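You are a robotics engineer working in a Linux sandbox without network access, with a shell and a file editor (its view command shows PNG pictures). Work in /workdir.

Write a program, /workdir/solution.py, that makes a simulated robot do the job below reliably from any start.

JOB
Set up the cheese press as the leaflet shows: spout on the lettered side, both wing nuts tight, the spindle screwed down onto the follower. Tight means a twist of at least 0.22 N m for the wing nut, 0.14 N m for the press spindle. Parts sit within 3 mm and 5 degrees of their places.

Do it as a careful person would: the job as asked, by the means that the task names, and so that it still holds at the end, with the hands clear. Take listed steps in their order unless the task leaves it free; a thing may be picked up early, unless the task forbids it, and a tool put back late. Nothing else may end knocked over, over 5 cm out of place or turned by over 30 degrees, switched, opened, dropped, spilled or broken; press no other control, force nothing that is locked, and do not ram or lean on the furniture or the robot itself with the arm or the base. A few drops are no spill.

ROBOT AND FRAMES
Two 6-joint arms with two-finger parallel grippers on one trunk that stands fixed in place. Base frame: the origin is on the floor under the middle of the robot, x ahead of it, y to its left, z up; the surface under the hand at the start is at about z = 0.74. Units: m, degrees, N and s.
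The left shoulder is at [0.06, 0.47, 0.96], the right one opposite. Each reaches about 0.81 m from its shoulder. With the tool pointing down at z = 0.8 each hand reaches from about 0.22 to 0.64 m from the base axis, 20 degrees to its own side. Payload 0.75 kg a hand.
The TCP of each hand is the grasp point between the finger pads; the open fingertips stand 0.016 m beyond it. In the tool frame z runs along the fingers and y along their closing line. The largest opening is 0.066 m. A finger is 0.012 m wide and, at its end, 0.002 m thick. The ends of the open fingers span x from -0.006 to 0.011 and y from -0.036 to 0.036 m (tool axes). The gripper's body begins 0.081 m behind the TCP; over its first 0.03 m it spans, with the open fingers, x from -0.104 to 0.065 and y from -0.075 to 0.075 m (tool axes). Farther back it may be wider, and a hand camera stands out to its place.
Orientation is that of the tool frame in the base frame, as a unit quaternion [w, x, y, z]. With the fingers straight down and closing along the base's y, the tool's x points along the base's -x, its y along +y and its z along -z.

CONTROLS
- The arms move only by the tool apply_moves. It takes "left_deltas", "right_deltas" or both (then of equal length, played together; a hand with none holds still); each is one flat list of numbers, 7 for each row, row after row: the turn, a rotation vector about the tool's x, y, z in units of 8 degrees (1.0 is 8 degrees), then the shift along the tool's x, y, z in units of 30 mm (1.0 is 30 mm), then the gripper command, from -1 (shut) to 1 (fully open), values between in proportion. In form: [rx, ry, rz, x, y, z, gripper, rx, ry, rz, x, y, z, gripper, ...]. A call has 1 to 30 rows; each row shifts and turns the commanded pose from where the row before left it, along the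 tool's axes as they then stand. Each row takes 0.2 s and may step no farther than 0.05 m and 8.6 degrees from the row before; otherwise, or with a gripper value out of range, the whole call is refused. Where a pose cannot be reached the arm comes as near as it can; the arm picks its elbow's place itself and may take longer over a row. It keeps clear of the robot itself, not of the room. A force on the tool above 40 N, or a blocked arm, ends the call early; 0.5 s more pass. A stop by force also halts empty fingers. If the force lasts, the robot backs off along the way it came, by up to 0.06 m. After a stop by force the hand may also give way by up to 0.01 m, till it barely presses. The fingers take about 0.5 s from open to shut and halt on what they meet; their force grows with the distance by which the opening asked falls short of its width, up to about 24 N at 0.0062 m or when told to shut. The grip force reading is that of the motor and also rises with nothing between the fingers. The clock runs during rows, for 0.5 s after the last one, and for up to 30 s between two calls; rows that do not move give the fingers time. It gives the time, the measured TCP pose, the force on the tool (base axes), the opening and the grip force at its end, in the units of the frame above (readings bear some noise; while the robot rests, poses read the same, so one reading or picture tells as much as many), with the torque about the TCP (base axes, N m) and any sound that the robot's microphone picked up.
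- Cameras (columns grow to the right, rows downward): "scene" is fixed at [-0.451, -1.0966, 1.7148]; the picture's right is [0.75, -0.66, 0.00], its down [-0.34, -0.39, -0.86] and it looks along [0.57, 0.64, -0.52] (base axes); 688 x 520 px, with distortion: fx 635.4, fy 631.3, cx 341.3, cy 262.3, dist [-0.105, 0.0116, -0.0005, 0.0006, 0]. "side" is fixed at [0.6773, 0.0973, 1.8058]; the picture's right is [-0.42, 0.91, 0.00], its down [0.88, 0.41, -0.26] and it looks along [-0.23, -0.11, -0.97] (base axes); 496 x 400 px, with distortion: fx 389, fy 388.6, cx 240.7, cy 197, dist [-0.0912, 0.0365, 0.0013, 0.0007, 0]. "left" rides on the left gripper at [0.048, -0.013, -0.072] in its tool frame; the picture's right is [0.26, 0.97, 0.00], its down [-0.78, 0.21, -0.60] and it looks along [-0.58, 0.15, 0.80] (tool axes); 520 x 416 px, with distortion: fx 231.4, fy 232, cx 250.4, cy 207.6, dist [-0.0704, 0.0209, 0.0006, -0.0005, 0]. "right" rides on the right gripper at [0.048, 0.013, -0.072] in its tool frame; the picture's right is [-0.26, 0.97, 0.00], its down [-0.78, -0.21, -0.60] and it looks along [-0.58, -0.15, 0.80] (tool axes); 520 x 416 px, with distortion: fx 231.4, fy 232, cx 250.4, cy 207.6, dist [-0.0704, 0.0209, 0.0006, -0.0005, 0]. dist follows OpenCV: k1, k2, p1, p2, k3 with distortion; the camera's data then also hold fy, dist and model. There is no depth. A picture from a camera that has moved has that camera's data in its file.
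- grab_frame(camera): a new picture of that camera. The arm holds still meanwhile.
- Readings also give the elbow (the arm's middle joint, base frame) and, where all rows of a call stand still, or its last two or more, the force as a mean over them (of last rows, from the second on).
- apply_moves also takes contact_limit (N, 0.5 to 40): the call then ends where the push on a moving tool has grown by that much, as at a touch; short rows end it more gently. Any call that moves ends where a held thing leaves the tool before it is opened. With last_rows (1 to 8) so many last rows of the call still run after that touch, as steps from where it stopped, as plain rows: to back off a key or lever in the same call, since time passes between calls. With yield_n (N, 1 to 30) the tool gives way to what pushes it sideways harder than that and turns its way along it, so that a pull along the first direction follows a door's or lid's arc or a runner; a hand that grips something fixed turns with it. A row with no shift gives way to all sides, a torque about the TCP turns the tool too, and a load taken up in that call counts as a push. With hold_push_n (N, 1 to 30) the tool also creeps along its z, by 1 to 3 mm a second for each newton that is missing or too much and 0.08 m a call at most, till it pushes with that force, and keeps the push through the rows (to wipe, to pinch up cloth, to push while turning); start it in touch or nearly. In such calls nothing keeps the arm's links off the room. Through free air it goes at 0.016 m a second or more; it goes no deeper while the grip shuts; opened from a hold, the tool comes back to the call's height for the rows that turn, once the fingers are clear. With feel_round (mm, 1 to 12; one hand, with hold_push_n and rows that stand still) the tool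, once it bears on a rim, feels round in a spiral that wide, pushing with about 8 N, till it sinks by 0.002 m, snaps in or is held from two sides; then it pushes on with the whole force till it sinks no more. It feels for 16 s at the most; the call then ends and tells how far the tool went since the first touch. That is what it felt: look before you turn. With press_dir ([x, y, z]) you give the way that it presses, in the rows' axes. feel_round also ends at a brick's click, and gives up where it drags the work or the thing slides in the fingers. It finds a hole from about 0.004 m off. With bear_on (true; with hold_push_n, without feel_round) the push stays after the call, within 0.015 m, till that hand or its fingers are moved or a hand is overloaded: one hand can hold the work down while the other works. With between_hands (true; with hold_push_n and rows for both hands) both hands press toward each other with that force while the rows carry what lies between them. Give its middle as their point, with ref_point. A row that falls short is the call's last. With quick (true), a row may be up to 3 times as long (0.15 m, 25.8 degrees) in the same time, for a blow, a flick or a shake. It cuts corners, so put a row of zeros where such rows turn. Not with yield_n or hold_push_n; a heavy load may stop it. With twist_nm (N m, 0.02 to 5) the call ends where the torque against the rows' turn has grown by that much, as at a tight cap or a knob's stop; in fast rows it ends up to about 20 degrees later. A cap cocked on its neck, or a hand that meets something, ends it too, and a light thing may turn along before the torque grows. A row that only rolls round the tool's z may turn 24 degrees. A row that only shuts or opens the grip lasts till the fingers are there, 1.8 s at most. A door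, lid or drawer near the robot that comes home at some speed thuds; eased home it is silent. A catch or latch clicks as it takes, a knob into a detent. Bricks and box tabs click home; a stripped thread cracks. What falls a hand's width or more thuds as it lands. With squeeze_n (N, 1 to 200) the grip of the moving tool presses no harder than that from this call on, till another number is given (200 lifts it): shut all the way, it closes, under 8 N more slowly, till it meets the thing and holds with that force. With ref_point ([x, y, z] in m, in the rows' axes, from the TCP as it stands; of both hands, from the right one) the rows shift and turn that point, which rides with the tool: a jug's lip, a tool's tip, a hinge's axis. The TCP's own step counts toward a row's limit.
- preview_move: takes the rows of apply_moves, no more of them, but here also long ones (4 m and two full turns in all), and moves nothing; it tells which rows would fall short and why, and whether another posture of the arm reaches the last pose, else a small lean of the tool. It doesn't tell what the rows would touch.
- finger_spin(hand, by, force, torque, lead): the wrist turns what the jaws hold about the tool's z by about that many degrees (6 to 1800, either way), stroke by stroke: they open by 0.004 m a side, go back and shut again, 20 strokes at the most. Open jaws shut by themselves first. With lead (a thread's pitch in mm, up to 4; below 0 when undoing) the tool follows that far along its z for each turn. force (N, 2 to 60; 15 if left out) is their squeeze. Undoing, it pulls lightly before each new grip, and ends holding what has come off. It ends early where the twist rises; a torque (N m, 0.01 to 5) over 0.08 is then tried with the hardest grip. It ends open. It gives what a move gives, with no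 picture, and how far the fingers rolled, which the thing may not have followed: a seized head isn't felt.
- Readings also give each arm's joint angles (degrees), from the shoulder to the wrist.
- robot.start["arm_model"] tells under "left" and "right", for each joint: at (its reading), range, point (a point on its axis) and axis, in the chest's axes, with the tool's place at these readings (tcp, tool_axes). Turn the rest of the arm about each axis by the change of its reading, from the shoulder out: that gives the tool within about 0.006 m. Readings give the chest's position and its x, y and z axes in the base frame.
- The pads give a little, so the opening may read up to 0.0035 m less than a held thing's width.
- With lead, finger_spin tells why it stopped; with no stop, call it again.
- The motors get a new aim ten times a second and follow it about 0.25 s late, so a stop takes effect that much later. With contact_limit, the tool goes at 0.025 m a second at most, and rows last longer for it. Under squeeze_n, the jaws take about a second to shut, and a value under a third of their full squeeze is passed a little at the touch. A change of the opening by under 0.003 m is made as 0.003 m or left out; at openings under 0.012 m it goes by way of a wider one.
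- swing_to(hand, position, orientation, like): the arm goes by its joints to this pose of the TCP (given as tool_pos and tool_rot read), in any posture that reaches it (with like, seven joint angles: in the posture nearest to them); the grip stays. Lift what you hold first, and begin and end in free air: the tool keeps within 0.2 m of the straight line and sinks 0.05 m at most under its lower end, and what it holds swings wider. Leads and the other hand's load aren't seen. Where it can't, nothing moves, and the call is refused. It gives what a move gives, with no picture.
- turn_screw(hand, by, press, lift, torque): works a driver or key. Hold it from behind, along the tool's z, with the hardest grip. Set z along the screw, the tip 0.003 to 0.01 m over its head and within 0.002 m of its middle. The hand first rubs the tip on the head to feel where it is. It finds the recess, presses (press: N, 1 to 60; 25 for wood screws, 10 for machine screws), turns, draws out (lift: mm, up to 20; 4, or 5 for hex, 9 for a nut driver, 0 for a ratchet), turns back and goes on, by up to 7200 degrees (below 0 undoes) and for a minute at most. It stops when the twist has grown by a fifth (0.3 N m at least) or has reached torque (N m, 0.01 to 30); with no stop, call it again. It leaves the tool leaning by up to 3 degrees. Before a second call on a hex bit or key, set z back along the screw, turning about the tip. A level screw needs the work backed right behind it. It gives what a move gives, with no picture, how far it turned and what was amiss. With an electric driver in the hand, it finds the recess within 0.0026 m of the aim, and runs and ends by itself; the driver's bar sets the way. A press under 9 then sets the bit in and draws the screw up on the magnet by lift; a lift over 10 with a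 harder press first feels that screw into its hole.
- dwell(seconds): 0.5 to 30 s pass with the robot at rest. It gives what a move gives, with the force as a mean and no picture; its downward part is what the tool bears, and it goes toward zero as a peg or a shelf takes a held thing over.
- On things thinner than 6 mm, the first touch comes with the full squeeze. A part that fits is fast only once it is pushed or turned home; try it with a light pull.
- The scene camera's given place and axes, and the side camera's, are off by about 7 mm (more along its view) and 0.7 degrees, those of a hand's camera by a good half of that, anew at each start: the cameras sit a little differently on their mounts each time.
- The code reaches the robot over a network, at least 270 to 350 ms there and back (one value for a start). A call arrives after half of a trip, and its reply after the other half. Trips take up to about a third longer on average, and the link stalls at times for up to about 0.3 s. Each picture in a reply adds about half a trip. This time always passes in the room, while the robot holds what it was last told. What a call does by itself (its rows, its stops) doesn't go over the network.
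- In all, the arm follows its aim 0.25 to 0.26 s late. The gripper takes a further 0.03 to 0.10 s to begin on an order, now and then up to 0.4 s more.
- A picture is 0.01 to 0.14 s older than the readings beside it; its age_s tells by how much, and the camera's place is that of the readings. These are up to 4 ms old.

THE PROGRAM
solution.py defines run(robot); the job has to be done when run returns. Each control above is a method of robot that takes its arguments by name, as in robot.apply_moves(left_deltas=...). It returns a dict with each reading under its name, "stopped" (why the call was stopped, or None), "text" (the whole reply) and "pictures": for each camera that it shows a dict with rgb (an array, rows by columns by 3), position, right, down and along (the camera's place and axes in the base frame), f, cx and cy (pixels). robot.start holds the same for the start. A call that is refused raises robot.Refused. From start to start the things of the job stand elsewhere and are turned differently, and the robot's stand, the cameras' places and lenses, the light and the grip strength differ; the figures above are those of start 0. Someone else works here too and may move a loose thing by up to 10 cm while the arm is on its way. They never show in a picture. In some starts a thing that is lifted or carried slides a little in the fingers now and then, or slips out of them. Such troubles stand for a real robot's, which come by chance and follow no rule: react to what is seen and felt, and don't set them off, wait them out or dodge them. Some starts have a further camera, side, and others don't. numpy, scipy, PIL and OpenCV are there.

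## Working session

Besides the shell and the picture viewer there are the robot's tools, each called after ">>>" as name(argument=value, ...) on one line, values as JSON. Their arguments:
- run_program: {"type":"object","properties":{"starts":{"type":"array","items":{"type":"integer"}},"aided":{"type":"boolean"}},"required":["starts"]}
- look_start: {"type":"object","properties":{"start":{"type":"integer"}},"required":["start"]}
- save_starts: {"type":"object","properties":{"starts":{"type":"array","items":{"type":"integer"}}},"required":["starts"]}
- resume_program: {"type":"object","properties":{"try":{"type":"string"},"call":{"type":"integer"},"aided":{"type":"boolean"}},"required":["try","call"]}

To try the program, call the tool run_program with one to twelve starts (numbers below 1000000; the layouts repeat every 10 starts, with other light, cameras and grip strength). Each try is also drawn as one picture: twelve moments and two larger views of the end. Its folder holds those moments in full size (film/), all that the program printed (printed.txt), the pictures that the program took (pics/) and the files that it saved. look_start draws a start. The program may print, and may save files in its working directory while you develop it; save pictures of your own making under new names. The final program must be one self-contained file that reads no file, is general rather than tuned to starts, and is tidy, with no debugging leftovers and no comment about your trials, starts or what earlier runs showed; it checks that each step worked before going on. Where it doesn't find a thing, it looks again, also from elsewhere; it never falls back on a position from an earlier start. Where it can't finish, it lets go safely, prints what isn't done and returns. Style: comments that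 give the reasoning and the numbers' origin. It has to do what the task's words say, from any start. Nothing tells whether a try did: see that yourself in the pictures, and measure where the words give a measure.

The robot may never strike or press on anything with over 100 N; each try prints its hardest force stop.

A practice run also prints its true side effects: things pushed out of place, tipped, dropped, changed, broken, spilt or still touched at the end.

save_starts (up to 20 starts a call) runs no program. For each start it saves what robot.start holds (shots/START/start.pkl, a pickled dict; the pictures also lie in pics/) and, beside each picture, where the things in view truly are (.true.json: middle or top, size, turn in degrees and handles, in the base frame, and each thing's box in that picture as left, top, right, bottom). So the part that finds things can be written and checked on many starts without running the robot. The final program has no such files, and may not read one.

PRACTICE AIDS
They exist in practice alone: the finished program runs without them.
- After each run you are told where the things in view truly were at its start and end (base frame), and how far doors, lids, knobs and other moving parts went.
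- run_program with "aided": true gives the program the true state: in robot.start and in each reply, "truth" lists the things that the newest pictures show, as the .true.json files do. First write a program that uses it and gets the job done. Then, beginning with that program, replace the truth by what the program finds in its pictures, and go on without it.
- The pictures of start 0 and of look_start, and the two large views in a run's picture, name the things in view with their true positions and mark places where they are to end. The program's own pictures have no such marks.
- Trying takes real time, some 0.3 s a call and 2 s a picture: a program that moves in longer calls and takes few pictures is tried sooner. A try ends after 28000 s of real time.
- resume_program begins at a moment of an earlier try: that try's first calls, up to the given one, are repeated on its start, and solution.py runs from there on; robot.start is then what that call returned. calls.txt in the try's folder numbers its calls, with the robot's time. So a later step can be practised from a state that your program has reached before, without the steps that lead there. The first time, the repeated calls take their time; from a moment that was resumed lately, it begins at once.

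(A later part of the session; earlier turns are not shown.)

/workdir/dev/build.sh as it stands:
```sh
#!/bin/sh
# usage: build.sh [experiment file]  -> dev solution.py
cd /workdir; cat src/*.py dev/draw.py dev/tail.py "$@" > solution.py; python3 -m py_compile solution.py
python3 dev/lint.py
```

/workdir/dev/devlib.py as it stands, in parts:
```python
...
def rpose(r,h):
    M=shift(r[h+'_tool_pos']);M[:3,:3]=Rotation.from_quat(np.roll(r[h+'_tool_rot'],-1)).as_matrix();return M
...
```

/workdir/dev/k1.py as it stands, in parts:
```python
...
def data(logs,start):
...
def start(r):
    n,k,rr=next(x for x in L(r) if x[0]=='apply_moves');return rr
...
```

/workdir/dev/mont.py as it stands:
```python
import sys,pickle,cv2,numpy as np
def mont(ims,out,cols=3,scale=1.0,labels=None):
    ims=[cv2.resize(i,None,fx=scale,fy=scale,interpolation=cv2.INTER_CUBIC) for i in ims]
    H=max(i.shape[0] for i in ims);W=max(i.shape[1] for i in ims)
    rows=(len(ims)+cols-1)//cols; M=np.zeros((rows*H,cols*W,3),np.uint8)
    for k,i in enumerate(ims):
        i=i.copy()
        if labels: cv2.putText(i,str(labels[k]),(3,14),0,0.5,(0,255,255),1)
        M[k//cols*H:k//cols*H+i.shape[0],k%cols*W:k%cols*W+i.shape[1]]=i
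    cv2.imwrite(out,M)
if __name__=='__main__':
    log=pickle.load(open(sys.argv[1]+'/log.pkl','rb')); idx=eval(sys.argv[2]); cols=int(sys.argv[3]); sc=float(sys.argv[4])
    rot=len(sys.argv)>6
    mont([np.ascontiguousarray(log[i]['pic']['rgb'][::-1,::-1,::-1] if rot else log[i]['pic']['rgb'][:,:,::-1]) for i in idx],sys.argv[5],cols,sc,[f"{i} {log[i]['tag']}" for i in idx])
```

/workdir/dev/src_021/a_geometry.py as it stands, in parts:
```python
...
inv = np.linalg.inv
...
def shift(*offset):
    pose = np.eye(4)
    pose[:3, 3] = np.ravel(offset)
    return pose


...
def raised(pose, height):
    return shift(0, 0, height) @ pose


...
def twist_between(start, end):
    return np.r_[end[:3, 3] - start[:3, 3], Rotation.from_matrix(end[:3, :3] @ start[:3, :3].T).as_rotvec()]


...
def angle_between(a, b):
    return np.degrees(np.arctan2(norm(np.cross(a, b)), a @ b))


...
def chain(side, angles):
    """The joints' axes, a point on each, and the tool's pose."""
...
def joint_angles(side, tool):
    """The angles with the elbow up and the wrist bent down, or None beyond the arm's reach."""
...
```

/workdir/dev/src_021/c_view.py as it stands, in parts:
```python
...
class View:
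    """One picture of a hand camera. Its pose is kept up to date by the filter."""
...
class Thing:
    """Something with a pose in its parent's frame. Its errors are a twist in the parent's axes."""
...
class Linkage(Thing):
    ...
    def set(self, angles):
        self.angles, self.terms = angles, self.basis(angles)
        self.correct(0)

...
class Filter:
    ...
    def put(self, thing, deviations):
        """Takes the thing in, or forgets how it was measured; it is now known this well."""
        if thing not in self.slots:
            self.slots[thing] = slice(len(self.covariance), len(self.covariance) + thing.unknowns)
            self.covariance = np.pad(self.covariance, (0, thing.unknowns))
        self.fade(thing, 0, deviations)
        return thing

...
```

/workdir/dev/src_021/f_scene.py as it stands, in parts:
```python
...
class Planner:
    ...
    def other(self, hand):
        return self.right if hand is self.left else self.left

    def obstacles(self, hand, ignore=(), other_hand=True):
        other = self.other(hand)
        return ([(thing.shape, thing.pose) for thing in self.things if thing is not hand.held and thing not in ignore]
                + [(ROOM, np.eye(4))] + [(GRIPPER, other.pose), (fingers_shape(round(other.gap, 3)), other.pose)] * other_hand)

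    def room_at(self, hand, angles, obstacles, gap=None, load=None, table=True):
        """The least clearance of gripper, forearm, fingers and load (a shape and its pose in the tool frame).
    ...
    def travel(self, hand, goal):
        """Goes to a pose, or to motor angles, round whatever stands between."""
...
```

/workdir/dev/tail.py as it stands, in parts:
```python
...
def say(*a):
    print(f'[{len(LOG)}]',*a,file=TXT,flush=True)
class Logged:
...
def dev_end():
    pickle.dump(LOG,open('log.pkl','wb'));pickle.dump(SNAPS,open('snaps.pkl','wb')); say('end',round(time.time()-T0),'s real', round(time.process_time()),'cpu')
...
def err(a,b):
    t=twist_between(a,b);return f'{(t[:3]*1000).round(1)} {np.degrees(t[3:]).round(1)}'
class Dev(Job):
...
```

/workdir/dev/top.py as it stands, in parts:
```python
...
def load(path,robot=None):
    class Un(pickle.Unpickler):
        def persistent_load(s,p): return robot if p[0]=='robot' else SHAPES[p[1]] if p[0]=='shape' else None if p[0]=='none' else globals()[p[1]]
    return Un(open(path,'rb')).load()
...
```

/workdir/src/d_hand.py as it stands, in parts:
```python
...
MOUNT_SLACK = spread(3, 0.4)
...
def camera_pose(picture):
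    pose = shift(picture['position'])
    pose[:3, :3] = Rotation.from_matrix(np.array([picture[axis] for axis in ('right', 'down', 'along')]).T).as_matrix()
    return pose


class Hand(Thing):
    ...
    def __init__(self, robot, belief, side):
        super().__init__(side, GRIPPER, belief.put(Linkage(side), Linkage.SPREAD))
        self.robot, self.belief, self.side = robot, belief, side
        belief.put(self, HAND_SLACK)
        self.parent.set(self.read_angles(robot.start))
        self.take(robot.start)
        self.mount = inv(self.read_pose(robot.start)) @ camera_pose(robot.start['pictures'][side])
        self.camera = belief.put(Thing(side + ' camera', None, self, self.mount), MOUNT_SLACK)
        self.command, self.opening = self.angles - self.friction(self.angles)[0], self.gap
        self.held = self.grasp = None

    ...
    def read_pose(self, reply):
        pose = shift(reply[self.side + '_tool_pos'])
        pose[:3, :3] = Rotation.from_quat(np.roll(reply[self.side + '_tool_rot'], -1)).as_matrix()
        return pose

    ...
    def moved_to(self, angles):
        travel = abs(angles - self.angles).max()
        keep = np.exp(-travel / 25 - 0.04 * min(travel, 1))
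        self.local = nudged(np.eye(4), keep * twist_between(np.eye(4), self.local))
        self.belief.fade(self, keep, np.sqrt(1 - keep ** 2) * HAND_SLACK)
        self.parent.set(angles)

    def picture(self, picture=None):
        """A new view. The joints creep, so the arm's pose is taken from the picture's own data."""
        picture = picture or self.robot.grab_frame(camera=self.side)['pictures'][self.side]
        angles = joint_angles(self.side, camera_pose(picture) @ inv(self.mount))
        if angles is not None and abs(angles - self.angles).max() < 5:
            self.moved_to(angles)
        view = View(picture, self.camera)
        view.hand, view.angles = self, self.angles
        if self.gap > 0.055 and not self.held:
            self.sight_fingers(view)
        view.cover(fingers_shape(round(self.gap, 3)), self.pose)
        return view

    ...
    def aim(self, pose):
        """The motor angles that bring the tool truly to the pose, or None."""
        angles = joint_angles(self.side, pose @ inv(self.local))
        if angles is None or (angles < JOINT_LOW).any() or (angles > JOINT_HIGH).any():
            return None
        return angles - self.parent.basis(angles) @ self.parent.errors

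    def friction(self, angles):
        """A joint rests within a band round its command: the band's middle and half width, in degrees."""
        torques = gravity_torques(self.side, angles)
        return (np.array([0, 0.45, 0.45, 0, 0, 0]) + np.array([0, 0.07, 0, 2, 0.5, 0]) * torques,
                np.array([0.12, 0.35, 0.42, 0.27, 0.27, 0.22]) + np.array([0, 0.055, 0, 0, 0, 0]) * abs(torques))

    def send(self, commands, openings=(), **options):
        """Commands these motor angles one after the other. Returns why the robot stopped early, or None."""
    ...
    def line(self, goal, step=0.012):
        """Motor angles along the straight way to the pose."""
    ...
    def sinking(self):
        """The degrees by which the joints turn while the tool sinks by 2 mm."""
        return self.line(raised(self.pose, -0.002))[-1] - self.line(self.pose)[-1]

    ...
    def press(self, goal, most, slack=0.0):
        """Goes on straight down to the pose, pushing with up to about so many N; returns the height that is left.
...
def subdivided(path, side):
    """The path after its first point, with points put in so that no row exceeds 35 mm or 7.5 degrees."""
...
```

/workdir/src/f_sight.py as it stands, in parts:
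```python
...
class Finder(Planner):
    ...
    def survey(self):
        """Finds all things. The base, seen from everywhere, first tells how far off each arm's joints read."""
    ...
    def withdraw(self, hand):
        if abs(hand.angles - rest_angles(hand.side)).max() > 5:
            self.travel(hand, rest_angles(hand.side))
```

```bash
cd /workdir; cat dev/pr.py; python3 dev/pr.py 022 tube | cut -c1-260 | head -90
```

```text
# pr.py RUN kind : compact press histories
import sys,re,glob
for d in sorted(glob.glob(f'/workdir/runs/{sys.argv[1]}*')):
    print('==',d[-7:]);cur=None;out=[]
    for l in open(d+'/dev.txt'):
        m=re.match(r'\[(\d+)\] TAKE (\w+) (\w+) lean (\d+)',l)
        if m:
            cur=m[2]
            if cur==sys.argv[2]: out.append(f'\n[{m[1]}] lean{m[4]}')
        if cur!=sys.argv[2]: continue
        f=lambda s:[float(x) for x in s.split()]
        m=re.search(r'  press \[(.*?)\] (\S+) \[(.*?)\]',l)
        if m: out.append(f'{f(m[1])[2]:.0f}:{float(m[2]):.0f}/{f(m[3])[2]:.0f}')
        m=re.search(r'(pressed|seated \w+|took \S+) \[(.*?)\] \[(.*?)\]',l)
        if m: out.append(f'{m[1][:4].upper()}({",".join(m[2].split())};{",".join(m[3].split()[:2])};T{last if m[1][0]!="t" else ""})'+'\n   '*(m[1][0]!='t'))
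        m=re.search(r'TRUE.* z(\d+)-.*tilt(\d+)',l)
        if m: last=f'z{m[1]} t{m[2]}'
        if 'peck' in l: out.append('.')
    print(' '.join(out).replace('. .','..').replace('. .','..'))
== start40

[266] lean2 TOOK(0.7,0.,2.2;-0.,0.;T) ..... 108:3/5 108:7/1 108:11/0 108:15/6 108:20/12 108:24/16 108:28/25 98:27/20 87:26/20 78:25/20 70:25/28 70:30/-4 PRES(-0.6,0.3,-39.;-0.,-0.3;Tz167 t2)
    134:4/9 134:8/5 134:12/6 134:17/18 134:21/14 134:25/19 133:29/20 133:33/27 SEAT(0.1,0.7,131.;1.6,-1.9;Tz166 t2)
    133:4/8 133:8/8 133:12/15 133:17/18 133:21/21 133:25/26 133:29/20 133:33/29 SEAT(0.2,0.7,130.9;1.3,-1.6;Tz166 t2)
    133:4/9 133:8/7 133:12/9 133:17/18 132:21/15 132:25/22 132:29/20 132:33/27 SEAT(0.1,0.4,130.5;1.6,-1.8;Tz165 t2)
    133:4/9 132:8/6 133:13/8 132:17/16 132:21/20 132:25/20 132:29/20 132:34/24 SEAT(0.1,0.5,130.4;1.6,-1.9;Tz165 t2)
    132:4/8 132:8/5 132:12/14 133:17/14 132:21/20 132:25/20 133:30/21 132:34/24 SEAT(-0.1,0.3,129.8;1.6,-1.8;Tz165 t2)
   
== start41

[294] lean2 TOOK(0.8,-0.,3.;-0.,-0.;T) .. 106:1/-2 103:4/8 101:6/5 99:10/11 95:12/8 89:13/9 80:12/10 72:12/11 61:11/10 51:10/11 39:8/10 29:7/10 17:5/10 10:6/10 2:6/10 -1:6/10 PRES(1.,-0.4,-110.3;0.2,-0.3;Tz96 t0)
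    58:2/11 53:4/10 45:4/8 36:4/11 27:3/11 20:4/17 20:8/24 5:5/12 1:7/20 1:10/27 SEAT(0.7,0.2,-1.1;-0.1,-0.3;Tz35 t0)
    
[366] lean4 TOOK(2.9,-0.1,3.6;-0.1,0.7;T) . 109:1/3 106:4/5 103:6/6 102:10/9 99:13/8 92:14/8 87:15/12 77:14/8 68:14/12 58:13/11 48:12/11 40:12/10 32:12/11 24:12/11 16:12/11 8:12/11 -0:12/11 PRES(0.3,-0.3,-109.;0.6,0.4;Tz96 t1)
    58:2/11 51:2/12 46:4/11 39:5/12 32:5/12 23:4/12 14:4/11 5:4/12 2:6/19 2:10/22 SEAT(-0.3,0.8,0.5;0.1,-0.4;Tz35 t0)
   
== start42

[334] lean2 TOOK(0.6,-0.1,3.2;-0.4,0.4;T) . 109:2/-5 106:4/5 103:7/10 99:9/10 94:11/10 90:13/9 82:13/10 75:14/11 70:15/21 69:19/26 69:23/29 48:16/11 30:11/15 19:10/10 8:8/9 -2:7/9 PRES(0.8,0.6,-110.9;-0.1,0.2;Tz94 t1)
    59:2/9 53:4/10 48:5/10 40:5/11 31:5/12 21:4/11 11:3/10 2:3/14 3:7/20 SEAT(0.5,0.3,0.9;0.2,0.1;Tz35 t0)
    
[406] lean4 TOOK(1.2,0.1,3.9;-0.6,0.7;T) .. 107:3/6 106:6/7 103:10/9 101:12/12 98:15/8 90:15/6 82:16/11 72:15/11 62:14/11 50:13/12 39:11/12 27:10/10 18:10/10 11:10/10 3:10/11 -1:10/11 PRES(0.4,-0.,-109.8;0.1,0.2;Tz95 t0)
    63:4/8 63:8/7 62:12/11 60:16/14 51:15/11 41:14/11 31:14/12 20:13/12 8:11/12 2:12/21 2:17/26 SEAT(-0.5,-0.8,1.2;-0.5,0.2;Tz35 t1)
   
== start43

[415] lean2 TOOK(0.9,0.,2.6;0.,0.;T) ........ 109:4/5 109:8/9 109:12/12 109:16/8 109:20/19 109:24/16 109:28/20 PRES(-2.6,-0.5,0.1;0.6,0.3;Tz205 t2)
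    ........ 109:3/5 106:5/7 104:8/5 101:11/13 98:14/8 95:17/13 87:17/13 79:17/14 69:16/13 62:17/20 58:19/25 51:20/21 44:20/23 32:18/19 21:17/18 10:16/18 -1:14/16 PRES(-0.7,-0.8,-110.1;-0.8,0.1;Tz95 t1)
    59:3/13 52:4/14 47:5/14 37:4/11 27:4/13 18:4/14 10:3/15 2:4/18 2:8/26 SEAT(0.2,0.9,0.8;0.5,-0.1;Tz35 t1)
    
[540] lean4 TOOK(2.1,0.3,6.6;-1.1,1.7;T) .. 107:2/4 105:5/4 102:8/11 102:12/11 99:15/14 93:16/12 85:16/13 76:16/14 68:16/13 56:14/13 44:13/12 31:10/12 22:10/12 15:11/13 7:11/12 -1:11/12 PRES(0.8,-0.2,-110.6;0.2,-0.4;Tz96 t1)
    59:2/5 56:5/12 51:6/12 45:8/13 34:6/11 24:6/12 14:5/12 6:5/13 2:7/19 2:11/25 SEAT(0.4,0.,0.5;0.2,0.2;Tz35 t0)
   
== start44

[300] lean2 TOOK(1.6,0.1,3.1;-0.2,-0.5;T) ...... 106:2/4 105:6/6 103:9/7 103:13/9 102:17/10 98:19/10 91:19/11 83:19/12 72:17/12 62:16/11 51:14/11 40:12/10 34:13/11 26:13/11 18:13/10 11:13/11 3:13/11 -1:13/9 PRES(1.7,0.9,-110.8;0.2,-0.6;Tz95 t1)
    63:4/9 62:8/5 61:12/9 57:14/8 53:16/11 43:14/11 34:13/12 25:13/11 16:12/11 8:12/11 1:12/13 1:16/20 SEAT(0.3,0.,0.3;-0.2,-0.3;Tz35 t0)
    
[391] lean4 TOOK(3.1,0.,6.;-0.7,1.2;T) ........ 108:3/4 104:6/7 104:10/7 102:13/5 101:16/10 94:17/9 86:17/11 74:16/9 64:14/11 54:13/10 42:12/10 32:10/10 24:10/10 15:10/10 8:10/10 -0:10/10 PRES(0.9,1.1,-109.3;0.8,-0.8;Tz96 t1)
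    54:1/10 47:2/10 40:3/10 31:2/10 22:2/11 12:1/10 4:1/10 2:4/20 2:8/25 SEAT(0.3,0.6,0.7;-0.,-0.2;Tz35 t0)
   
== start45

[337] lean0 TOOK(-0.6,0.,2.4;-0.,-0.;T) .. 105:0/7 102:2/9 99:3/10 96:4/8 94:7/11 91:9/11 86:8/12 82:9/10 77:9/11 73:10/10 69:10/9 65:11/12 60:11/10 55:10/11 51:11/12 46:11/10 42:11/10 38:12/11 32:11/10 27:11/10 23:12/11 19:12/11 14:12/12 10:12/11 5:12/11 1:13
    58:2/10 55:4/11 53:7/13 49:7/11 44:7/12 40:7/13 36:8/13 31:8/12 27:9/12 22:9/12 17:8/12 12:7/12 6:7/12 2:8/12 1:10/23 1:15/25 SEAT(0.5,-0.2,0.9;-0.7,0.;Tz35 t1)
    
[426] lean2 TOOK(1.6,-0.4,2.5;0.,1.1;T) ........ 108:4/6 107:7/1 105:10/0 104:14/14 102:17/11 101:21/15 94:21/15 87:22/16 79:22/18 69:21/18 59:20/17 48:18/19 48:22/30 48:26/36 PRES(0.1,-0.3,-61.;0.8,-0.1;Tz144 t2)
    112:4/4 112:8/8 112:12/9 112:17/12 112:21/14 108:23/16 104:25/17 96:25/20 84:23/20 71:21/18 59:19/18 46:16/17 36:15/18 25:14/17 16:13/17 7:13/18 2:14/21 2:18/29 SEAT(-0.3,0.9,1.1;0.5,-0.3;Tz35 t1)
   
== start46

[364] lean0 TOOK(-0.1,-0.,2.1;0.,-0.;T) .... 105:0/9 102:2/13 100:5/13 99:8/13 94:9/15 88:10/16 83:10/14 78:11/15 71:10/15 66:10/15 60:11/15 55:12/16 54:15/26 54:19/30 54:23/30 40:18/17 28:14/16 25:16/24 22:18/26 14:17/17 5:15/15 -2:14/15 PRES(0.4,0.2,-111.2;0
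    60:3/13 58:6/14 56:9/13 54:11/17 49:12/17 45:14/17 40:15/17 36:16/20 30:16/19 24:16/18 22:18/27 22:23/33 22:27/36 22:31/-1 SEAT(0.7,0.6,20.6;-0.1,-0.9;Tz55 t1)
    21:4/14 18:6/14 13:7/13 9:8/15 4:9/15 1:11/21 1:15/28 SEAT(0.8,0.8,0.8;-0.1,-0.8;Tz35 t1)
    
[472] lean4 TOOK(3.7,-0.1,4.2;-0.4,2.5;T) ... 107:3/5 106:6/9 105:10/7 104:14/6 102:17/12 101:21/18 98:23/20 89:23/20 81:23/21 70:22/19 58:21/17 46:19/19 34:18/20 24:17/20 15:16/20 6:16/18 -1:16/19 PRES(0.7,0.4,-110.5;-0.7,0.3;Tz95 t0)
    62:3/6 62:7/8 62:12/5 61:16/17 61:20/15 60:24/22 56:26/20 50:27/22 40:26/22 33:27/21 22:26/24 21:29/37 SEAT(0.9,-0.1,19.7;0.2,-0.6;Tz55 t1)
    21:4/11 21:8/16 20:12/18 15:13/20 10:15/20 2:15/20 1:19/30 SEAT(0.7,0.2,0.1;0.3,-0.4;Tz35 t0)
   
== start47

[295] lean4 TOOK(-1.,0.2,3.6;-0.8,0.5;T) .. 110:3/1 107:6/8 106:10/9 105:13/8 102:16/10 102:20/18 98:23/16 94:25/21 86:25/20 75:24/20 64:23/21 53:21/20 42:20/21 31:18/21 22:18/20 11:17/20 3:17/20 -0:18/20 PRES(1.1,-0.5,-108.6;0.,0.7;Tz96 t1)
    63:4/7 63:8/8 63:13/12 63:17/16 63:21/20 63:25/19 63:29/21 58:31/23 SEAT(0.7,-0.,55.8;0.5,-0.8;Tz90 t1)
    58:4/6 58:8/6 57:12/8 58:16/9 57:20/18 57:24/21 56:28/25 55:32/22 SEAT(0.6,0.1,52.;0.7,-0.8;Tz86 t1)
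    54:4/10 54:8/16 54:12/19 52:16/23 49:18/20 46:21/25 41:23/25 29:21/26 12:17/22 2:16/29 2:20/38 SEAT(0.7,0.4,0.9;0.1,-0.2;Tz35 t0)
    
[417] lean6 TOOK(4.2,-0.5,5.7;0.6,0.7;T) ........ 107:2/5 106:6/6 105:10/6 105:14/10 101:16/10 96:18/13 88:18/14 80:19/15 69:18/13 58:17/15 47:15/15 36:14/16 26:14/15 18:14/15 10:14/16 1:14/15 -1:14/15 PRES(0.6,0.4,-109.7;-0.,0.3;Tz96 t1)
    62:4/7 62:8/9 62:12/14 62:17/13 60:20/18 52:20/14 46:21/17 37:21/17 27:20/18 14:18/17 6:18/17 1:20/24 1:24/29 SEAT(0.2,0.8,0.6;0.6,-0.4;Tz35 t1)
   
== start48

== start49
```

```bash
cd /workdir/dev; cat st.py; python3 st.py 022_start46 | tail -32 | cut -c1-160;  python3 st.py 022_start47 | tail -16 | cut -c1-160
```

```text
from devlib import *
import re
for d in sorted(glob.glob(f'/workdir/runs/{sys.argv[1]}*')):
    L=pickle.load(open(d+'/log.pkl','rb'));out=[];prev=-9
    for l in open(d+'/dev.txt'):
        m=re.match(r'\[(\d+)\] stroke',l)
        if not m: continue
        i=int(m[1])-1;r=L[i][2];P=rpose(r,'right');t=re.search(r'TRUE \[(.*?), (.*?)\] z(\d+)',l)
        if i>prev+1:
            P0=rpose(L[i-1][2],'right');q=joint_angles('right',P0);A=chain('right',np.r_[q[:5],-110])[2][:3,:2];t0=np.array([float(t[1]),float(t[2]),0]) if t else None
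            out.append(f'\n{d[-2:]}@{i+1} q{q[:3].round(0)} radial->x {(A[:2].T@[np.cos(np.radians(q[0])),np.sin(np.radians(q[0]))]).round(1)}:')
        e=(P[:3,3]-P0[:3,3])@A*1000;n=(np.array([float(t[1]),float(t[2]),0])-t0)@A*1000 if t and t0 is not None else [0,0]
        out.append(f'{e[0]:.0f},{e[1]:.0f}'+(f'({n[0]:.0f},{n[1]:.0f})' if norm(n)>1.5 else '')+('' if abs(r['right_finger_gap']-.016)<.001 or r['right_finger_gap']>.038 else f'g{r["right_finger_gap"]*1000:.0f}'));prev=i
    print(' '.join(out).replace('-0,','0,').replace(',-0',',0'))

46@823 q[67. 17. 90.] radial->x [ 0.3 -0.9]: 0,1 -1,0 -2,0 -2,0 -1,0 -1,0 -2,0 -2,0 -2,0 -2,0 -2,0 -2,0 -3,1 
46@944 q[48. 39. 53.] radial->x [ 0.3 -0.9]: 0,-1 -1,0 0,0 0,0 0,0 1,0 1,0 3,1(2,2) 3,2(2,2) 4,2(3,2) 
46@977 q[47. 39. 53.] radial->x [ 0.3 -0.9]: 1,-1 2,-1 3,-1 -4,-3 
46@1046 q[56. 26. 74.] radial->x [ 0.3 -0.9]: 4,2 2,2 3,2 3,3 3,3 3,3 3,3 3,3(0,2) 4,4(0,2) 3,4(0,2) 3,4(0,2) 4,4(1,3) 3,3(1,3)

47@732 q[67. 39. 53.] radial->x [ 0.3 -0.9]: 0,0 -3,-1 -2,0 -2,-1 -2,-1 -1,-1 -2,-1 -2,-1 -2,-1 -2,0 -3,-1 -3,-1 -2,0 
47@820 q[46. 37. 57.] radial->x [ 0.3 -0.9]: 1,1 -1,1 0,1 -1,1 0,1 -1,1 0,0 -1,1 1,2 0,1 1,1 0,1 0,1 
47@894 q[56. 36. 56.] radial->x [ 0.3 -0.9]: 0,0 -3,0 -1,0 -2,0 -1,0 -2,0 -1,0 -1,0 -1,0 -1,0 -1,0 -1,0 -1,0
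```

```bash
cd /workdir; python3 dev/pr.py 022 crossbar | grep -v "^$" | cut -c1-260 | head -50; python3 dev/pr.py 022 nut | grep -v "^$"| cut -c1-200 | head -60; python3 dev/pr.py 022 spindle | grep -v "^$"| cut -c1-200 | head -30
```

```text
== start40
[38] lean8 TOOK(1.3,-0.,0.2;-0.1,0.4;T)
== start41
[41] lean0 TOOK(-1.5,0.1,-0.5;-0.1,-0.3;T) 
[434] lean0 TOOK(0.7,0.1,0.8;-0.7,0.;T) . 44:2/12 PRES(1.,0.2,-0.6;0.2,-0.3;Tz205 t0)
    . 44:2/13 PRES(1.2,0.2,-0.4;0.1,-0.2;Tz205 t0)
    . 44:3/12 44:7/16 PRES(0.4,1.9,-0.7;0.4,-0.3;Tz205 t0)
    . 44:2/12 PRES(-1.3,0.6,-1.;-0.,-0.1;Tz205 t0)
    . 39:0/1 28:0/2 18:0/0 6:0/2 -2:0/10 PRES(-0.7,-0.8,-46.5;0.,-0.1;Tz160 t0)
    SEAT(-1.1,-1.5,-0.1;-0.5,0.2;Tz159 t0)
   
== start42
[38] lean0 TOOK(-0.4,0.1,0.6;-0.1,-0.;T) 
[479] lean0 TOOK(-0.7,0.,-0.2;-0.4,-0.4;T) .. 40:1/-0 34:2/1 31:4/2 26:6/0 20:7/1 PRES(0.7,0.4,-25.1;-0.,-0.4;Tz180 t0)
    SEAT(0.2,-0.3,1.;0.2,0.1;Tz159 t0)
   
== start43
[43] lean0 TOOK(-1.4,-0.,-0.8;-0.,-0.1;T) 
[612] lean0 TOOK(-0.4,-0.,0.7;-0.8,-0.2;T)
== start44
[38] lean17 TOOK(-1.9,-1.9,4.4;5.4,0.8;T) 
[485] lean0 TOOK(-0.2,-0.,0.2;-0.6,-0.2;T) ........ 38:0/2 31:1/2 22:0/1 13:0/1 4:0/1 -1:0/7 PRES(0.5,-0.2,-44.9;0.,-0.1;Tz159 t1)
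    SEAT(0.4,0.6,1.;-0.3,0.2;Tz159 t0)
   
== start45
[35] lean24 TOOK(1.,-0.1,1.7;-0.2,0.;T) 
[524] lean0 TOOK(0.6,-0.2,-0.3;-0.2,-0.2;T) ........ 45:3/14 PRES(0.4,-0.1,0.2;0.,-0.2;Tz203 t5)
    ..... 46:4/14 PRES(1.6,-0.5,1.;0.2,-0.1;Tz204 t5)
    .. 46:4/14 PRES(1.3,1.7,1.5;0.3,-0.6;Tz204 t5)
    .. 46:4/14 PRES(-0.8,1.3,1.2;0.3,-0.3;Tz204 t5)
    ........ 46:3/13 PRES(-3.1,1.6,1.1;0.3,-0.3;Tz204 t5)
    ........ 40:0/1 34:0/2 29:1/2 22:0/2 20:2/10 20:7/17 PRES(1.7,-2.3,-25.6;0.2,-3.7;Tz178 t4)
    2:4/18 SEAT(2.5,-0.3,1.5;-6.1,-0.;Tz159 t0)
   
== start46
[38] lean24 TOOK(0.4,0.,-0.2;0.,0.6;T) 
[568] lean0 TOOK(-0.8,0.1,-0.;-0.4,-0.3;T) .... 40:0/-1 34:1/2 27:1/1 20:1/2 14:1/2 6:1/2 -1:1/1 PRES(-0.4,0.1,-45.3;-0.2,-0.1;Tz160 t1)
    2:3/14 2:7/18 SEAT(-0.5,0.3,1.6;0.7,0.8;Tz160 t0)
   
== start47
[39] lean0 TOOK(-1.3,-0.1,0.3;0.3,-0.4;T) 
[511] lean0 TOOK(-0.8,-0.,0.7;-0.7,-0.2;T) . 40:0/1 35:1/-2 28:2/1 21:3/-2 19:6/8 19:10/14 PRES(0.8,0.3,-25.9;0.5,-0.6;Tz179 t0)
    21:2/12 21:7/17 21:11/19 21:15/26 21:19/24 21:23/31 21:28/3 SEAT(0.5,0.2,20.7;0.4,0.6;Tz179 t0)
    10:1/2 1:0/8 1:4/17 SEAT(0.,0.4,0.7;0.4,0.7;Tz160 t0)
   
== start48
[41] lean8 
[47] lean0 TOOK(-1.7,-0.,-0.4;0.,-0.2;T)
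== start49
[41] lean0 TOOK(-2.3,0.,-0.;0.4,-0.;T) 
== start40
== start41
[948] lean5 TOOK(1.1,1.1,-1.2;-2.8,3.2;T) .. 9:1/5 -1:1/3 PRES(0.4,-2.4,-10.8;-3.7,0.8;Tz194 t6)
    
[1018] lean10 TOOK(0.9,0.8,-1.4;-5.3,-0.7;T) .. 12:2/7 11:5/11 PRES(-0.2,0.5,1.3;-2.4,3.8;Tz203 t7)
    .. 6:0/3 -1:0/3 PRES(-1.4,-0.4,-10.3;-0.4,1.6;Tz193 t4)
   
== start42
[683] lean5 TOOK(1.6,0.3,-0.3;-7.7,1.1;T) .... 11:2/7 10:5/11 PRES(0.1,0.1,-1.;-1.9,-0.9;Tz205 t3)
    . 10:2/7 10:5/11 PRES(0.8,-0.2,-1.5;-3.8,0.4;Tz205 t3)
    .. 10:1/6 9:4/11 PRES(-0.8,1.2,-2.2;-5.6,-0.;Tz204 t5)
    .... 9:2/7 8:4/11 PRES(-1.2,-0.,-2.9;-7.2,-0.6;Tz204 t6)
    . 8:1/5 8:4/9 6:6/12 PRES(-0.6,-0.8,-3.7;-13.8,1.2;Tz202 t14)
    .... 6:1/4 -2:0/5 PRES(0.4,1.4,-12.6;4.,-0.1;Tz192 t3)
    
[827] lean10 TOOK(0.2,0.1,0.;-5.7,0.1;T) .... 3:0/2 -1:0/2 PRES(-0.7,0.1,-10.8;-0.1,-0.;Tz193 t1)
   
== start43
== start44
== start45
[775] lean20 TOOK(-0.7,-0.1,1.6;-6.3,-0.3;T) ...... 10:2/7 10:4/14 PRES(0.9,-2.1,0.8;-3.2,-2.4;Tz204 t5)
    . 10:2/8 10:5/15 PRES(2.,0.5,0.1;0.8,-0.3;Tz205 t1)
    .... 10:2/11 PRES(1.3,-0.9,0.6;-7.7,-4.7;Tz204 t9)
    ........ 10:2/7 10:4/12 PRES(1.1,-0.8,0.5;-1.,0.7;Tz204 t7)
    
[886] lean0 TOOK(0.1,0.8,-1.2;-4.8,0.3;T) . 11:1/9 9:3/14 PRES(0.7,-0.4,0.6;-5.3,-3.6;Tz204 t8)
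    .... 10:2/9 10:4/13 PRES(-0.1,0.4,0.1;0.9,-0.1;Tz205 t2)
    ..... 7:0/3 0:0/4 PRES(1.9,-1.8,-9.8;-2.6,-1.7;Tz194 t5)
    
[1015] lean30 TOOK(-3.2,-0.5,-1.9;-4.4,-6.8;T) 
[1037] lean5 
[1053] lean15 TOOK(0.,-0.,-2.1;-0.,0.6;T) ....... 7:0/3 0:0/11 PRES(-0.,0.2,-13.2;1.8,-0.5;Tz191 t0)
   
== start46
[712] lean15 TOOK(-0.3,-0.3,-1.9;1.3,-0.3;T) 
[732] lean5 TOOK(1.5,0.7,0.3;-5.6,0.1;T) ........ 10:3/8 10:5/12 PRES(-3.4,2.5,-0.4;0.9,-0.1;Tz205 t1)
    .. 11:2/8 10:4/11 PRES(2.3,-1.5,1.5;-0.6,1.;Tz205 t2)
    ..... 8:0/2 1:0/2 -0:1/2 PRES(0.6,-0.,-10.2;1.9,1.;Tz194 t0)
    
[849] lean15 TOOK(-0.4,0.1,0.8;1.7,-4.9;T) 
[870] lean0 TOOK(0.7,1.2,0.2;-7.1,-0.2;T) .. 10:2/5 10:4/8 PRES(1.6,-0.1,-0.5;1.3,-0.5;Tz205 t0)
    . 11:2/6 10:5/8 PRES(0.9,0.8,-0.4;0.9,0.1;Tz205 t1)
    ... 10:2/4 10:5/9 PRES(1.2,1.5,-0.5;1.1,-0.3;Tz205 t0)
    . 8:1/1 -1:1/3 PRES(-0.9,0.9,-12.;0.2,0.6;Tz194 t2)
   
== start47
[655] lean5 TOOK(1.8,-0.1,-1.1;-8.1,1.1;T) ....... 11:2/7 10:5/10 PRES(0.7,-0.3,-0.4;-0.6,3.7;Tz205 t3)
    ... 6:0/2 1:1/2 -2:1/2 PRES(-0.1,-0.5,-14.2;-0.9,2.;Tz192 t1)
    
[759] lean5 TOOK(0.6,0.9,-0.6;-5.8,0.1;T) ....... 4:0/2 -3:0/3 PRES(0.5,-0.1,-13.7;1.6,1.2;Tz191 t2)
   
== start48
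== start49
== start40
== start41
== start42
== start43
== start44
== start45
== start46
[997] lean10 TOOK(-1.2,0.1,0.1;-0.2,-1.8;T) ... 21:0/2 15:1/3 9:1/1 3:1/2 -0:1/7 PRES(-0.3,0.7,-25.6;0.5,-0.1;Tz153 t0)
   
== start47
[849] lean5 TOOK(-0.,-0.5,-3.2;-1.,-0.6;T) . 17:0/2 6:0/3 -0:0/2 PRES(-0.4,0.6,-24.2;0.,0.1;Tz153 t2)
   
== start48
== start49
```

```bash
cd /workdir; cp -r src dev/src_022; cd dev; cat > q1.py <<'E'
from devlib import *
import re
out=[]
for d in sorted(glob.glob('/workdir/runs/022_start4[1-7]')):
    L=pickle.load(open(d+'/log.pkl','rb'));cur=None;seen=set()
    for l in open(d+'/dev.txt'):
        m=re.match(r'\[(\d+)\] TAKE (\w+) (\w+)',l)
        if m: cur=(m[1],m[2],m[3])
        m=re.match(r'\[(\d+)\] peck',l)
        if m and cur not in seen:
            seen.add(cur);i=int(m[1])-3;P=rpose(L[i][2],cur[2]);q=joint_angles(cur[2],P)
            s=joint_angles(cur[2],raised(P,-.002))-q
            out.append((d[-2:],cur[1],cur[2],q.round(1).tolist()));print(d[-2:],cur[1],cur[2],q.round(0),'lean',round(angle_between(P[:3,2],-Z)),P[:3,3].round(2),s.round(2))
pickle.dump(out,open('postures.pkl','wb'))
E
python3 q1.py
```

```text
41 tray left [-54.  46.  70.  -7.  40.  14.] lean 24 [ 0.41 -0.03  0.81] [ 0.    0.19  0.05 -0.04 -0.24  0.05]
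41 mold left [-57.  42.  62.   2.  60. -11.] lean 16 [ 0.39 -0.02  0.88] [ 0.    0.12  0.18  0.01 -0.29 -0.01]
41 mold left [-57.  43.  60.   4.  62. -11.] lean 15 [ 0.39 -0.02  0.87] [ 0.    0.12  0.18  0.01 -0.29 -0.02]
41 follower left [-52.  48.  50. -31.  73.  78.] lean 31 [ 0.35 -0.06  0.9 ] [ 0.    0.09  0.22 -0.05 -0.26  0.17]
41 tube right [43. 35. 50.  2. 94. -3.] lean 3 [ 0.44 -0.1   1.  ] [ 0.   -0.05  0.47 -0.   -0.42 -0.02]
41 tube right [ 64.  29.  59.   3.  87. -13.] lean 5 [ 0.27 -0.    1.  ] [ 0.   -0.01  0.4   0.   -0.39 -0.02]
41 crossbar right [53. 33. 60.  2. 88. 82.] lean 2 [ 0.36 -0.06  0.97] [ 0.    0.02  0.34  0.   -0.36 -0.01]
41 washer right [  44.   35.   55.    3.   89. -108.] lean 3 [ 0.43 -0.1   0.97] [ 0.    0.01  0.37  0.   -0.38 -0.02]
41 washer right [  44.   36.   55.    3.   89. -108.] lean 3 [ 0.43 -0.1   0.97] [ 0.    0.01  0.37  0.   -0.37 -0.02]
41 washer right [65. 31. 64. -0. 82.  4.] lean 3 [ 0.28 -0.    0.96] [ 0.    0.04  0.31 -0.   -0.35  0.  ]
41 nut right [ 23.  26. 110. 108.  67.  40.] lean 85 [ 0.44 -0.12  0.97] [ 0.    0.27  0.03  0.12  0.09 -0.32]
41 nut right [  84.   21.  115. -102.   60.  -48.] lean 76 [ 0.28 -0.02  0.96] [ 0.    0.28  0.06 -0.19  0.07  0.38]
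42 tray left [-56.  46.  66.  -1.  67. -45.] lean 1 [0.36 0.02 0.81] [ 0.    0.17  0.08 -0.   -0.25  0.  ]
42 mold left [-55.  38.  68.  -3.  58.  -2.] lean 16 [ 0.39 -0.01  0.88] [ 0.    0.13  0.17 -0.01 -0.29  0.02]
42 follower left [-51.  40.  66. -33.  62.  75.] lean 33 [ 0.35 -0.04  0.9 ] [ 0.    0.13  0.17 -0.09 -0.24  0.18]
42 tube right [44. 35. 49.  5. 95. 12.] lean 5 [ 0.43 -0.1   1.  ] [ 0.   -0.06  0.49 -0.   -0.43 -0.03]
42 tube right [65. 36. 48.  4. 92.  3.] lean 6 [0.27 0.02 1.  ] [ 0.   -0.06  0.49 -0.   -0.43 -0.03]
42 crossbar right [54. 35. 55.  5. 91. 97.] lean 5 [ 0.35 -0.04  0.97] [ 0.    0.    0.38 -0.   -0.38 -0.03]
42 washer right [ 43.  36.  54.   7.  91. 101.] lean 7 [ 0.43 -0.1   0.97] [ 0.    0.    0.38 -0.   -0.38 -0.04]
42 washer right [65. 38. 52.  3. 89. 18.] lean 3 [0.28 0.02 0.96] [ 0.   -0.    0.39  0.   -0.38 -0.02]
42 nut right [  24.   24.  113.  116.   65. -136.] lean 88 [ 0.45 -0.12  0.98] [ 0.    0.28  0.04  0.13  0.14 -0.31]
42 nut right [  81.   22.  113. -107.   55.  -41.] lean 77 [ 0.29 -0.    0.96] [ 0.    0.27  0.06 -0.22  0.09  0.38]
43 tray left [-55.  48.  62.  -4.  70. -47.] lean 4 [0.36 0.02 0.81] [ 0.    0.17  0.08 -0.01 -0.25  0.02]
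43 mold left [-55.  41.  65.  -2.  60.  -5.] lean 15 [ 0.39 -0.01  0.88] [ 0.    0.12  0.17 -0.01 -0.29  0.01]
43 follower left [-50.  46.  55. -36.  73.  84.] lean 35 [ 0.35 -0.04  0.91] [ 0.    0.1   0.2  -0.05 -0.24  0.18]
43 tube right [66. 34. 51.  3. 93. -5.] lean 4 [0.27 0.01 1.  ] [ 0.   -0.05  0.47 -0.   -0.42 -0.02]
43 tube right [44. 32. 54.  3. 89.  4.] lean 6 [ 0.43 -0.09  1.01] [ 0.   -0.04  0.45  0.   -0.41 -0.02]
44 tray left [-71.  59.  44.  14.  64. -40.] lean 19 [ 0.31 -0.11  0.81] [ 0.    0.16  0.08  0.03 -0.23 -0.06]
44 mold left [-58.  42.  63.   4.  58.  -4.] lean 18 [ 0.38 -0.03  0.88] [ 0.    0.12  0.17  0.01 -0.29 -0.03]
44 follower left [-55.  43.  59. -24.  63.  69.] lean 27 [ 0.34 -0.06  0.9 ] [ 0.    0.11  0.19 -0.06 -0.27  0.14]
44 tube right [44. 31. 55.  3. 93. -3.] lean 3 [ 0.42 -0.11  1.  ] [ 0.   -0.03  0.44 -0.   -0.4  -0.02]
44 tube right [65. 33. 52.  3. 92.  3.] lean 4 [0.28 0.   1.01] [ 0.   -0.05  0.46 -0.   -0.42 -0.02]
44 crossbar right [54. 31. 62.  3. 88. 97.] lean 3 [ 0.35 -0.06  0.97] [ 0.    0.02  0.34  0.   -0.37 -0.02]
44 washer right [43. 32. 62.  2. 87. 12.] lean 3 [ 0.42 -0.12  0.96] [ 0.    0.03  0.32  0.   -0.36 -0.02]
44 washer right [ 64.  36.  55.   4.  91. 107.] lean 5 [0.28 0.   0.96] [ 0.    0.01  0.36 -0.   -0.37 -0.03]
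45 tray left [-72.  55.  48.  -1.  76.  46.] lean 2 [ 0.24 -0.08  0.81] [ 0.    0.14  0.11 -0.   -0.25  0.01]
45 mold left [-73.  48.  50.  -1.  65.   3.] lean 16 [ 0.24 -0.12  0.88] [ 0.    0.09  0.22 -0.   -0.31  0.  ]
45 follower left [-78.  46.  57.  38.  63. -77.] lean 38 [ 0.29 -0.1   0.9 ] [ 0.    0.12  0.17  0.09 -0.23 -0.2 ]
45 tube right [ 51.   0. 102.  -4.  79.  37.] lean 4 [ 0.29 -0.2   1.  ] [ 0.    0.08  0.29 -0.01 -0.37  0.03]
45 tube right [65. 32. 57. -4. 89.  6.] lean 5 [ 0.29 -0.01  0.99] [ 0.   -0.01  0.41 -0.   -0.39  0.03]
45 crossbar right [ 60.  17.  86.  -4.  78. -29.] lean 4 [ 0.29 -0.1   0.96] [ 0.    0.09  0.26 -0.01 -0.35  0.03]
45 washer right [ 51.   2. 107.  -5.  70.  38.] lean 5 [ 0.29 -0.2   0.96] [ 0.    0.12  0.25 -0.01 -0.37  0.03]
45 washer right [64. 35. 58. -4. 89. 51.] lean 4 [ 0.29 -0.01  0.96] [ 0.    0.02  0.34 -0.   -0.36  0.02]
45 nut right [ 16.  32. 125.  83. 108.  24.] lean 104 [ 0.28 -0.21  0.96] [ 0.    0.37 -0.07 -0.1  -0.04 -0.32]
45 nut right [ 16.  22. 126.  78.  96.  35.] lean 89 [ 0.28 -0.21  0.96] [ 0.    0.35 -0.   -0.04 -0.07 -0.35]
45 nut right [ 59.  27.  73.   9.  74. 119.] lean 11 [ 0.29 -0.02  0.96] [ 0.    0.07  0.27  0.02 -0.34 -0.05]
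46 tray left [-53.  45.  69.  -1.  69. -36.] lean 3 [0.37 0.05 0.81] [ 0.    0.18  0.07 -0.   -0.25  0.01]
46 mold left [-53.  40.  65.  -2.  68.  -6.] lean 7 [0.39 0.02 0.88] [ 0.    0.12  0.18 -0.   -0.3   0.01]
46 mold left [-53.  34.  76.  -3.  55.  -5.] lean 15 [0.39 0.03 0.88] [ 0.    0.14  0.15 -0.01 -0.3   0.02]
46 follower left [-46.  33.  82. -48.  54.  87.] lean 42 [ 0.35 -0.01  0.9 ] [ 0.    0.17  0.12 -0.16 -0.19  0.27]
46 tube right [66. 15. 82.  2. 84. 79.] lean 2 [ 0.23 -0.08  1.  ] [ 0.    0.05  0.31  0.   -0.36 -0.01]
46 tube right [48. 35. 51.  1. 89.  1.] lean 5 [ 0.42 -0.07  1.  ] [ 0.   -0.05  0.46  0.   -0.42 -0.01]
46 crossbar right [56. 26. 71.  2. 84. 54.] lean 2 [ 0.32 -0.07  0.97] [ 0.    0.05  0.3   0.   -0.35 -0.01]
46 washer right [67. 18. 84.  1. 80. 20.] lean 3 [ 0.23 -0.07  0.96] [ 0.    0.08  0.26  0.   -0.35 -0.01]
46 washer right [ 47.  34.  57.   3.  84. -15.] lean 6 [ 0.42 -0.07  0.97] [ 0.    0.01  0.36  0.   -0.37 -0.02]
46 nut right [ 38.  20. 125. 100.  80.  33.] lean 87 [ 0.24 -0.08  0.97] [ 0.    0.33  0.02  0.06  0.06 -0.36]
46 nut right [ 26.  35.  97. 101.  79.  48.] lean 90 [ 0.42 -0.08  0.97] [ 0.    0.25  0.01  0.05  0.05 -0.26]
46 spindle right [  36.   13.  108.   77.   60. -114.] lean 65 [ 0.33 -0.07  1.  ] [ 0.    0.2   0.15  0.2  -0.08 -0.39]
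47 tray left [-56.  47.  65.   1.  68. -35.] lean 1 [0.37 0.03 0.81] [ 0.    0.17  0.08  0.   -0.25 -0.01]
47 mold left [-57.  37.  72.   3.  56.  -9.] lean 16 [0.38 0.   0.88] [ 0.    0.14  0.15  0.01 -0.29 -0.02]
47 follower left [-54.  44.  56. -23.  74.  76.] lean 23 [ 0.34 -0.04  0.9 ] [ 0.    0.09  0.22 -0.04 -0.29  0.13]
47 tube right [67. 36. 47.  2. 93. -4.] lean 4 [0.26 0.03 1.  ] [ 0.   -0.07  0.51 -0.   -0.44 -0.02]
47 tube right [ 45.  33.  53.   4.  88. -10.] lean 8 [ 0.42 -0.08  1.01] [ 0.   -0.04  0.45  0.   -0.41 -0.03]
47 crossbar right [56. 36. 53.  2. 92. 90.] lean 2 [ 0.34 -0.03  0.97] [ 0.   -0.    0.38 -0.   -0.38 -0.01]
47 washer right [66. 35. 55.  3. 86. -5.] lean 5 [0.26 0.02 0.97] [ 0.    0.01  0.37  0.   -0.38 -0.02]
47 washer right [45. 37. 53.  3. 90. 80.] lean 3 [ 0.42 -0.09  0.97] [ 0.    0.    0.38 -0.   -0.38 -0.02]
47 nut right [ 89.  33.  95. -92.  77. 129.] lean 84 [0.27 0.01 0.97] [ 0.    0.24  0.04 -0.06  0.01  0.28]
47 nut right [  26.   30.  110.  117.   75. -145.] lean 95 [ 0.43 -0.1   0.97] [ 0.    0.29 -0.    0.07  0.13 -0.27]
47 spindle right [  66.   17.  123. -143.   50.  -23.] lean 85 [ 0.35 -0.04  0.98] [ 0.    0.31  0.05 -0.18  0.29  0.28]
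```

```bash
cd /workdir; python3 - <<'E'
import re
p='src/d_hand.py';s=open(p).read()
s=s.replace('''        """A new view. The joints creep, so the arm's pose is taken from the picture's own data."""
        picture = picture or self.robot.grab_frame(camera=self.side)['pictures'][self.side]
        angles = joint_angles(self.side, camera_pose(picture) @ inv(self.mount))
        if angles is not None and abs(angles - self.angles).max() < 5:
            self.moved_to(angles)
        view = View(picture, self.camera)
''','''        view = View(self.robot.grab_frame(camera=self.side)['pictures'][self.side], self.camera)
''').replace('def picture(self, picture=None):','def picture(self):')
s=s.replace('''        self.mount = inv(self.read_pose(robot.start)) @ camera_pose(robot.start['pictures'][side])
        self.camera = belief.put(Thing(side + ' camera', None, self, self.mount), MOUNT_SLACK)
''','''        mount = inv(self.read_pose(robot.start)) @ camera_pose(robot.start['pictures'][side])
        self.camera = belief.put(Thing(side + ' camera', None, self, mount), MOUNT_SLACK)
''')
open(p,'w').write(s)
E
grep -n "\.mount\|picture(" src/*.py
cat > dev/e12.py <<'E'

def dab2(self,goal,ways,rise,extra=.2,fac=1.45,ramp=2,step=.002,tail=1):
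    path=np.array([self.line(raised(goal,h),1)[-1] for h in np.linspace(rise,0,int(rise/step+.01)+1)])
    path=path[-1]+ways*np.minimum(ways*(path-path[-1]),0)
    middle,half=self.friction(path[-1])
    top=path[0]-middle-ways*(fac*half+extra);down=path-middle+ways*half
    return self.send(subdivided([self.command,top,top,top,*np.linspace(top,down[0],ramp+1)[1:-1],*down,*[down[-1]]*tail],self.side))
POST=[('left',[-55,46,66,-1,67,-45]),('left',[-55,38,68,-3,58,-2]),('right',[43,35,50,2,94,-3]),('right',[65,31,64,0,82,4]),('right',[24,24,113,116,65,-136]),('right',[81,22,113,-107,55,-41]),('right',[56,26,71,2,84,54])]
VAR=[dict(),dict(extra=.4),dict(ramp=5,tail=2),dict(extra=.4,ramp=4,step=.001)]
def run(robot):
    robot=Logged(robot);J=Dev(robot);R=[];rng=np.random.default_rng(1)
    try:
        J.survey()
        for side,q in POST:
            hand=J.hands[side=='right'];J.withdraw(J.other(hand));P=chain(side,np.array(q,float))[2]
            for up in np.arange(0,.12,.01):
                a=hand.aim(raised(P,up+.02)@shift(0,0,-.01*0))
                if a is not None and min(J.room_at(hand,hand.aim(raised(P,up+d)),J.obstacles(hand)) for d in (-.015,0,.02) if hand.aim(raised(P,up+d)) is not None)>.012: break
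            else: continue
            P=raised(P,up)
            try:
                J.travel(hand,raised(P,.012));ways=np.where(hand.sinking()>-.07,1,-1)
                for v,var in enumerate(VAR):
                    for k in range(7):
                        G=shift(rng.normal(0,.001,3))@P;dab2(hand,G,ways,.008,**var)
                        e=twist_between(G,hand.pose);lag=hand.angles-hand.command
                        R.append((side,q,v,k,e,lag,ways,hand.friction(hand.angles)))
                    say(side,q,v,np.round(np.mean([r[4][:3] for r in R[-6:]],0)*1000,2),np.round(np.std([r[4][:3] for r in R[-6:]],0)*1000,2),'first',np.round((R[-7][4]-R[-1][4])[:3]*1000,1))
                    P0=hand.pose;hand.press(raised(G,-.012),6);say('cont',err(P0,hand.pose))
            except Trouble as t: say(t)
    except Exception: say(traceback.format_exc())
    pickle.dump(R,open('R.pkl','wb'));dev_end()
E
sh dev/build.sh dev/e12.py
```

```text
src/d_hand.py:60:    def picture(self):
src/f_sight.py:57:        view = view or hand.picture()
src/f_sight.py:131:                yield hand.picture()
```

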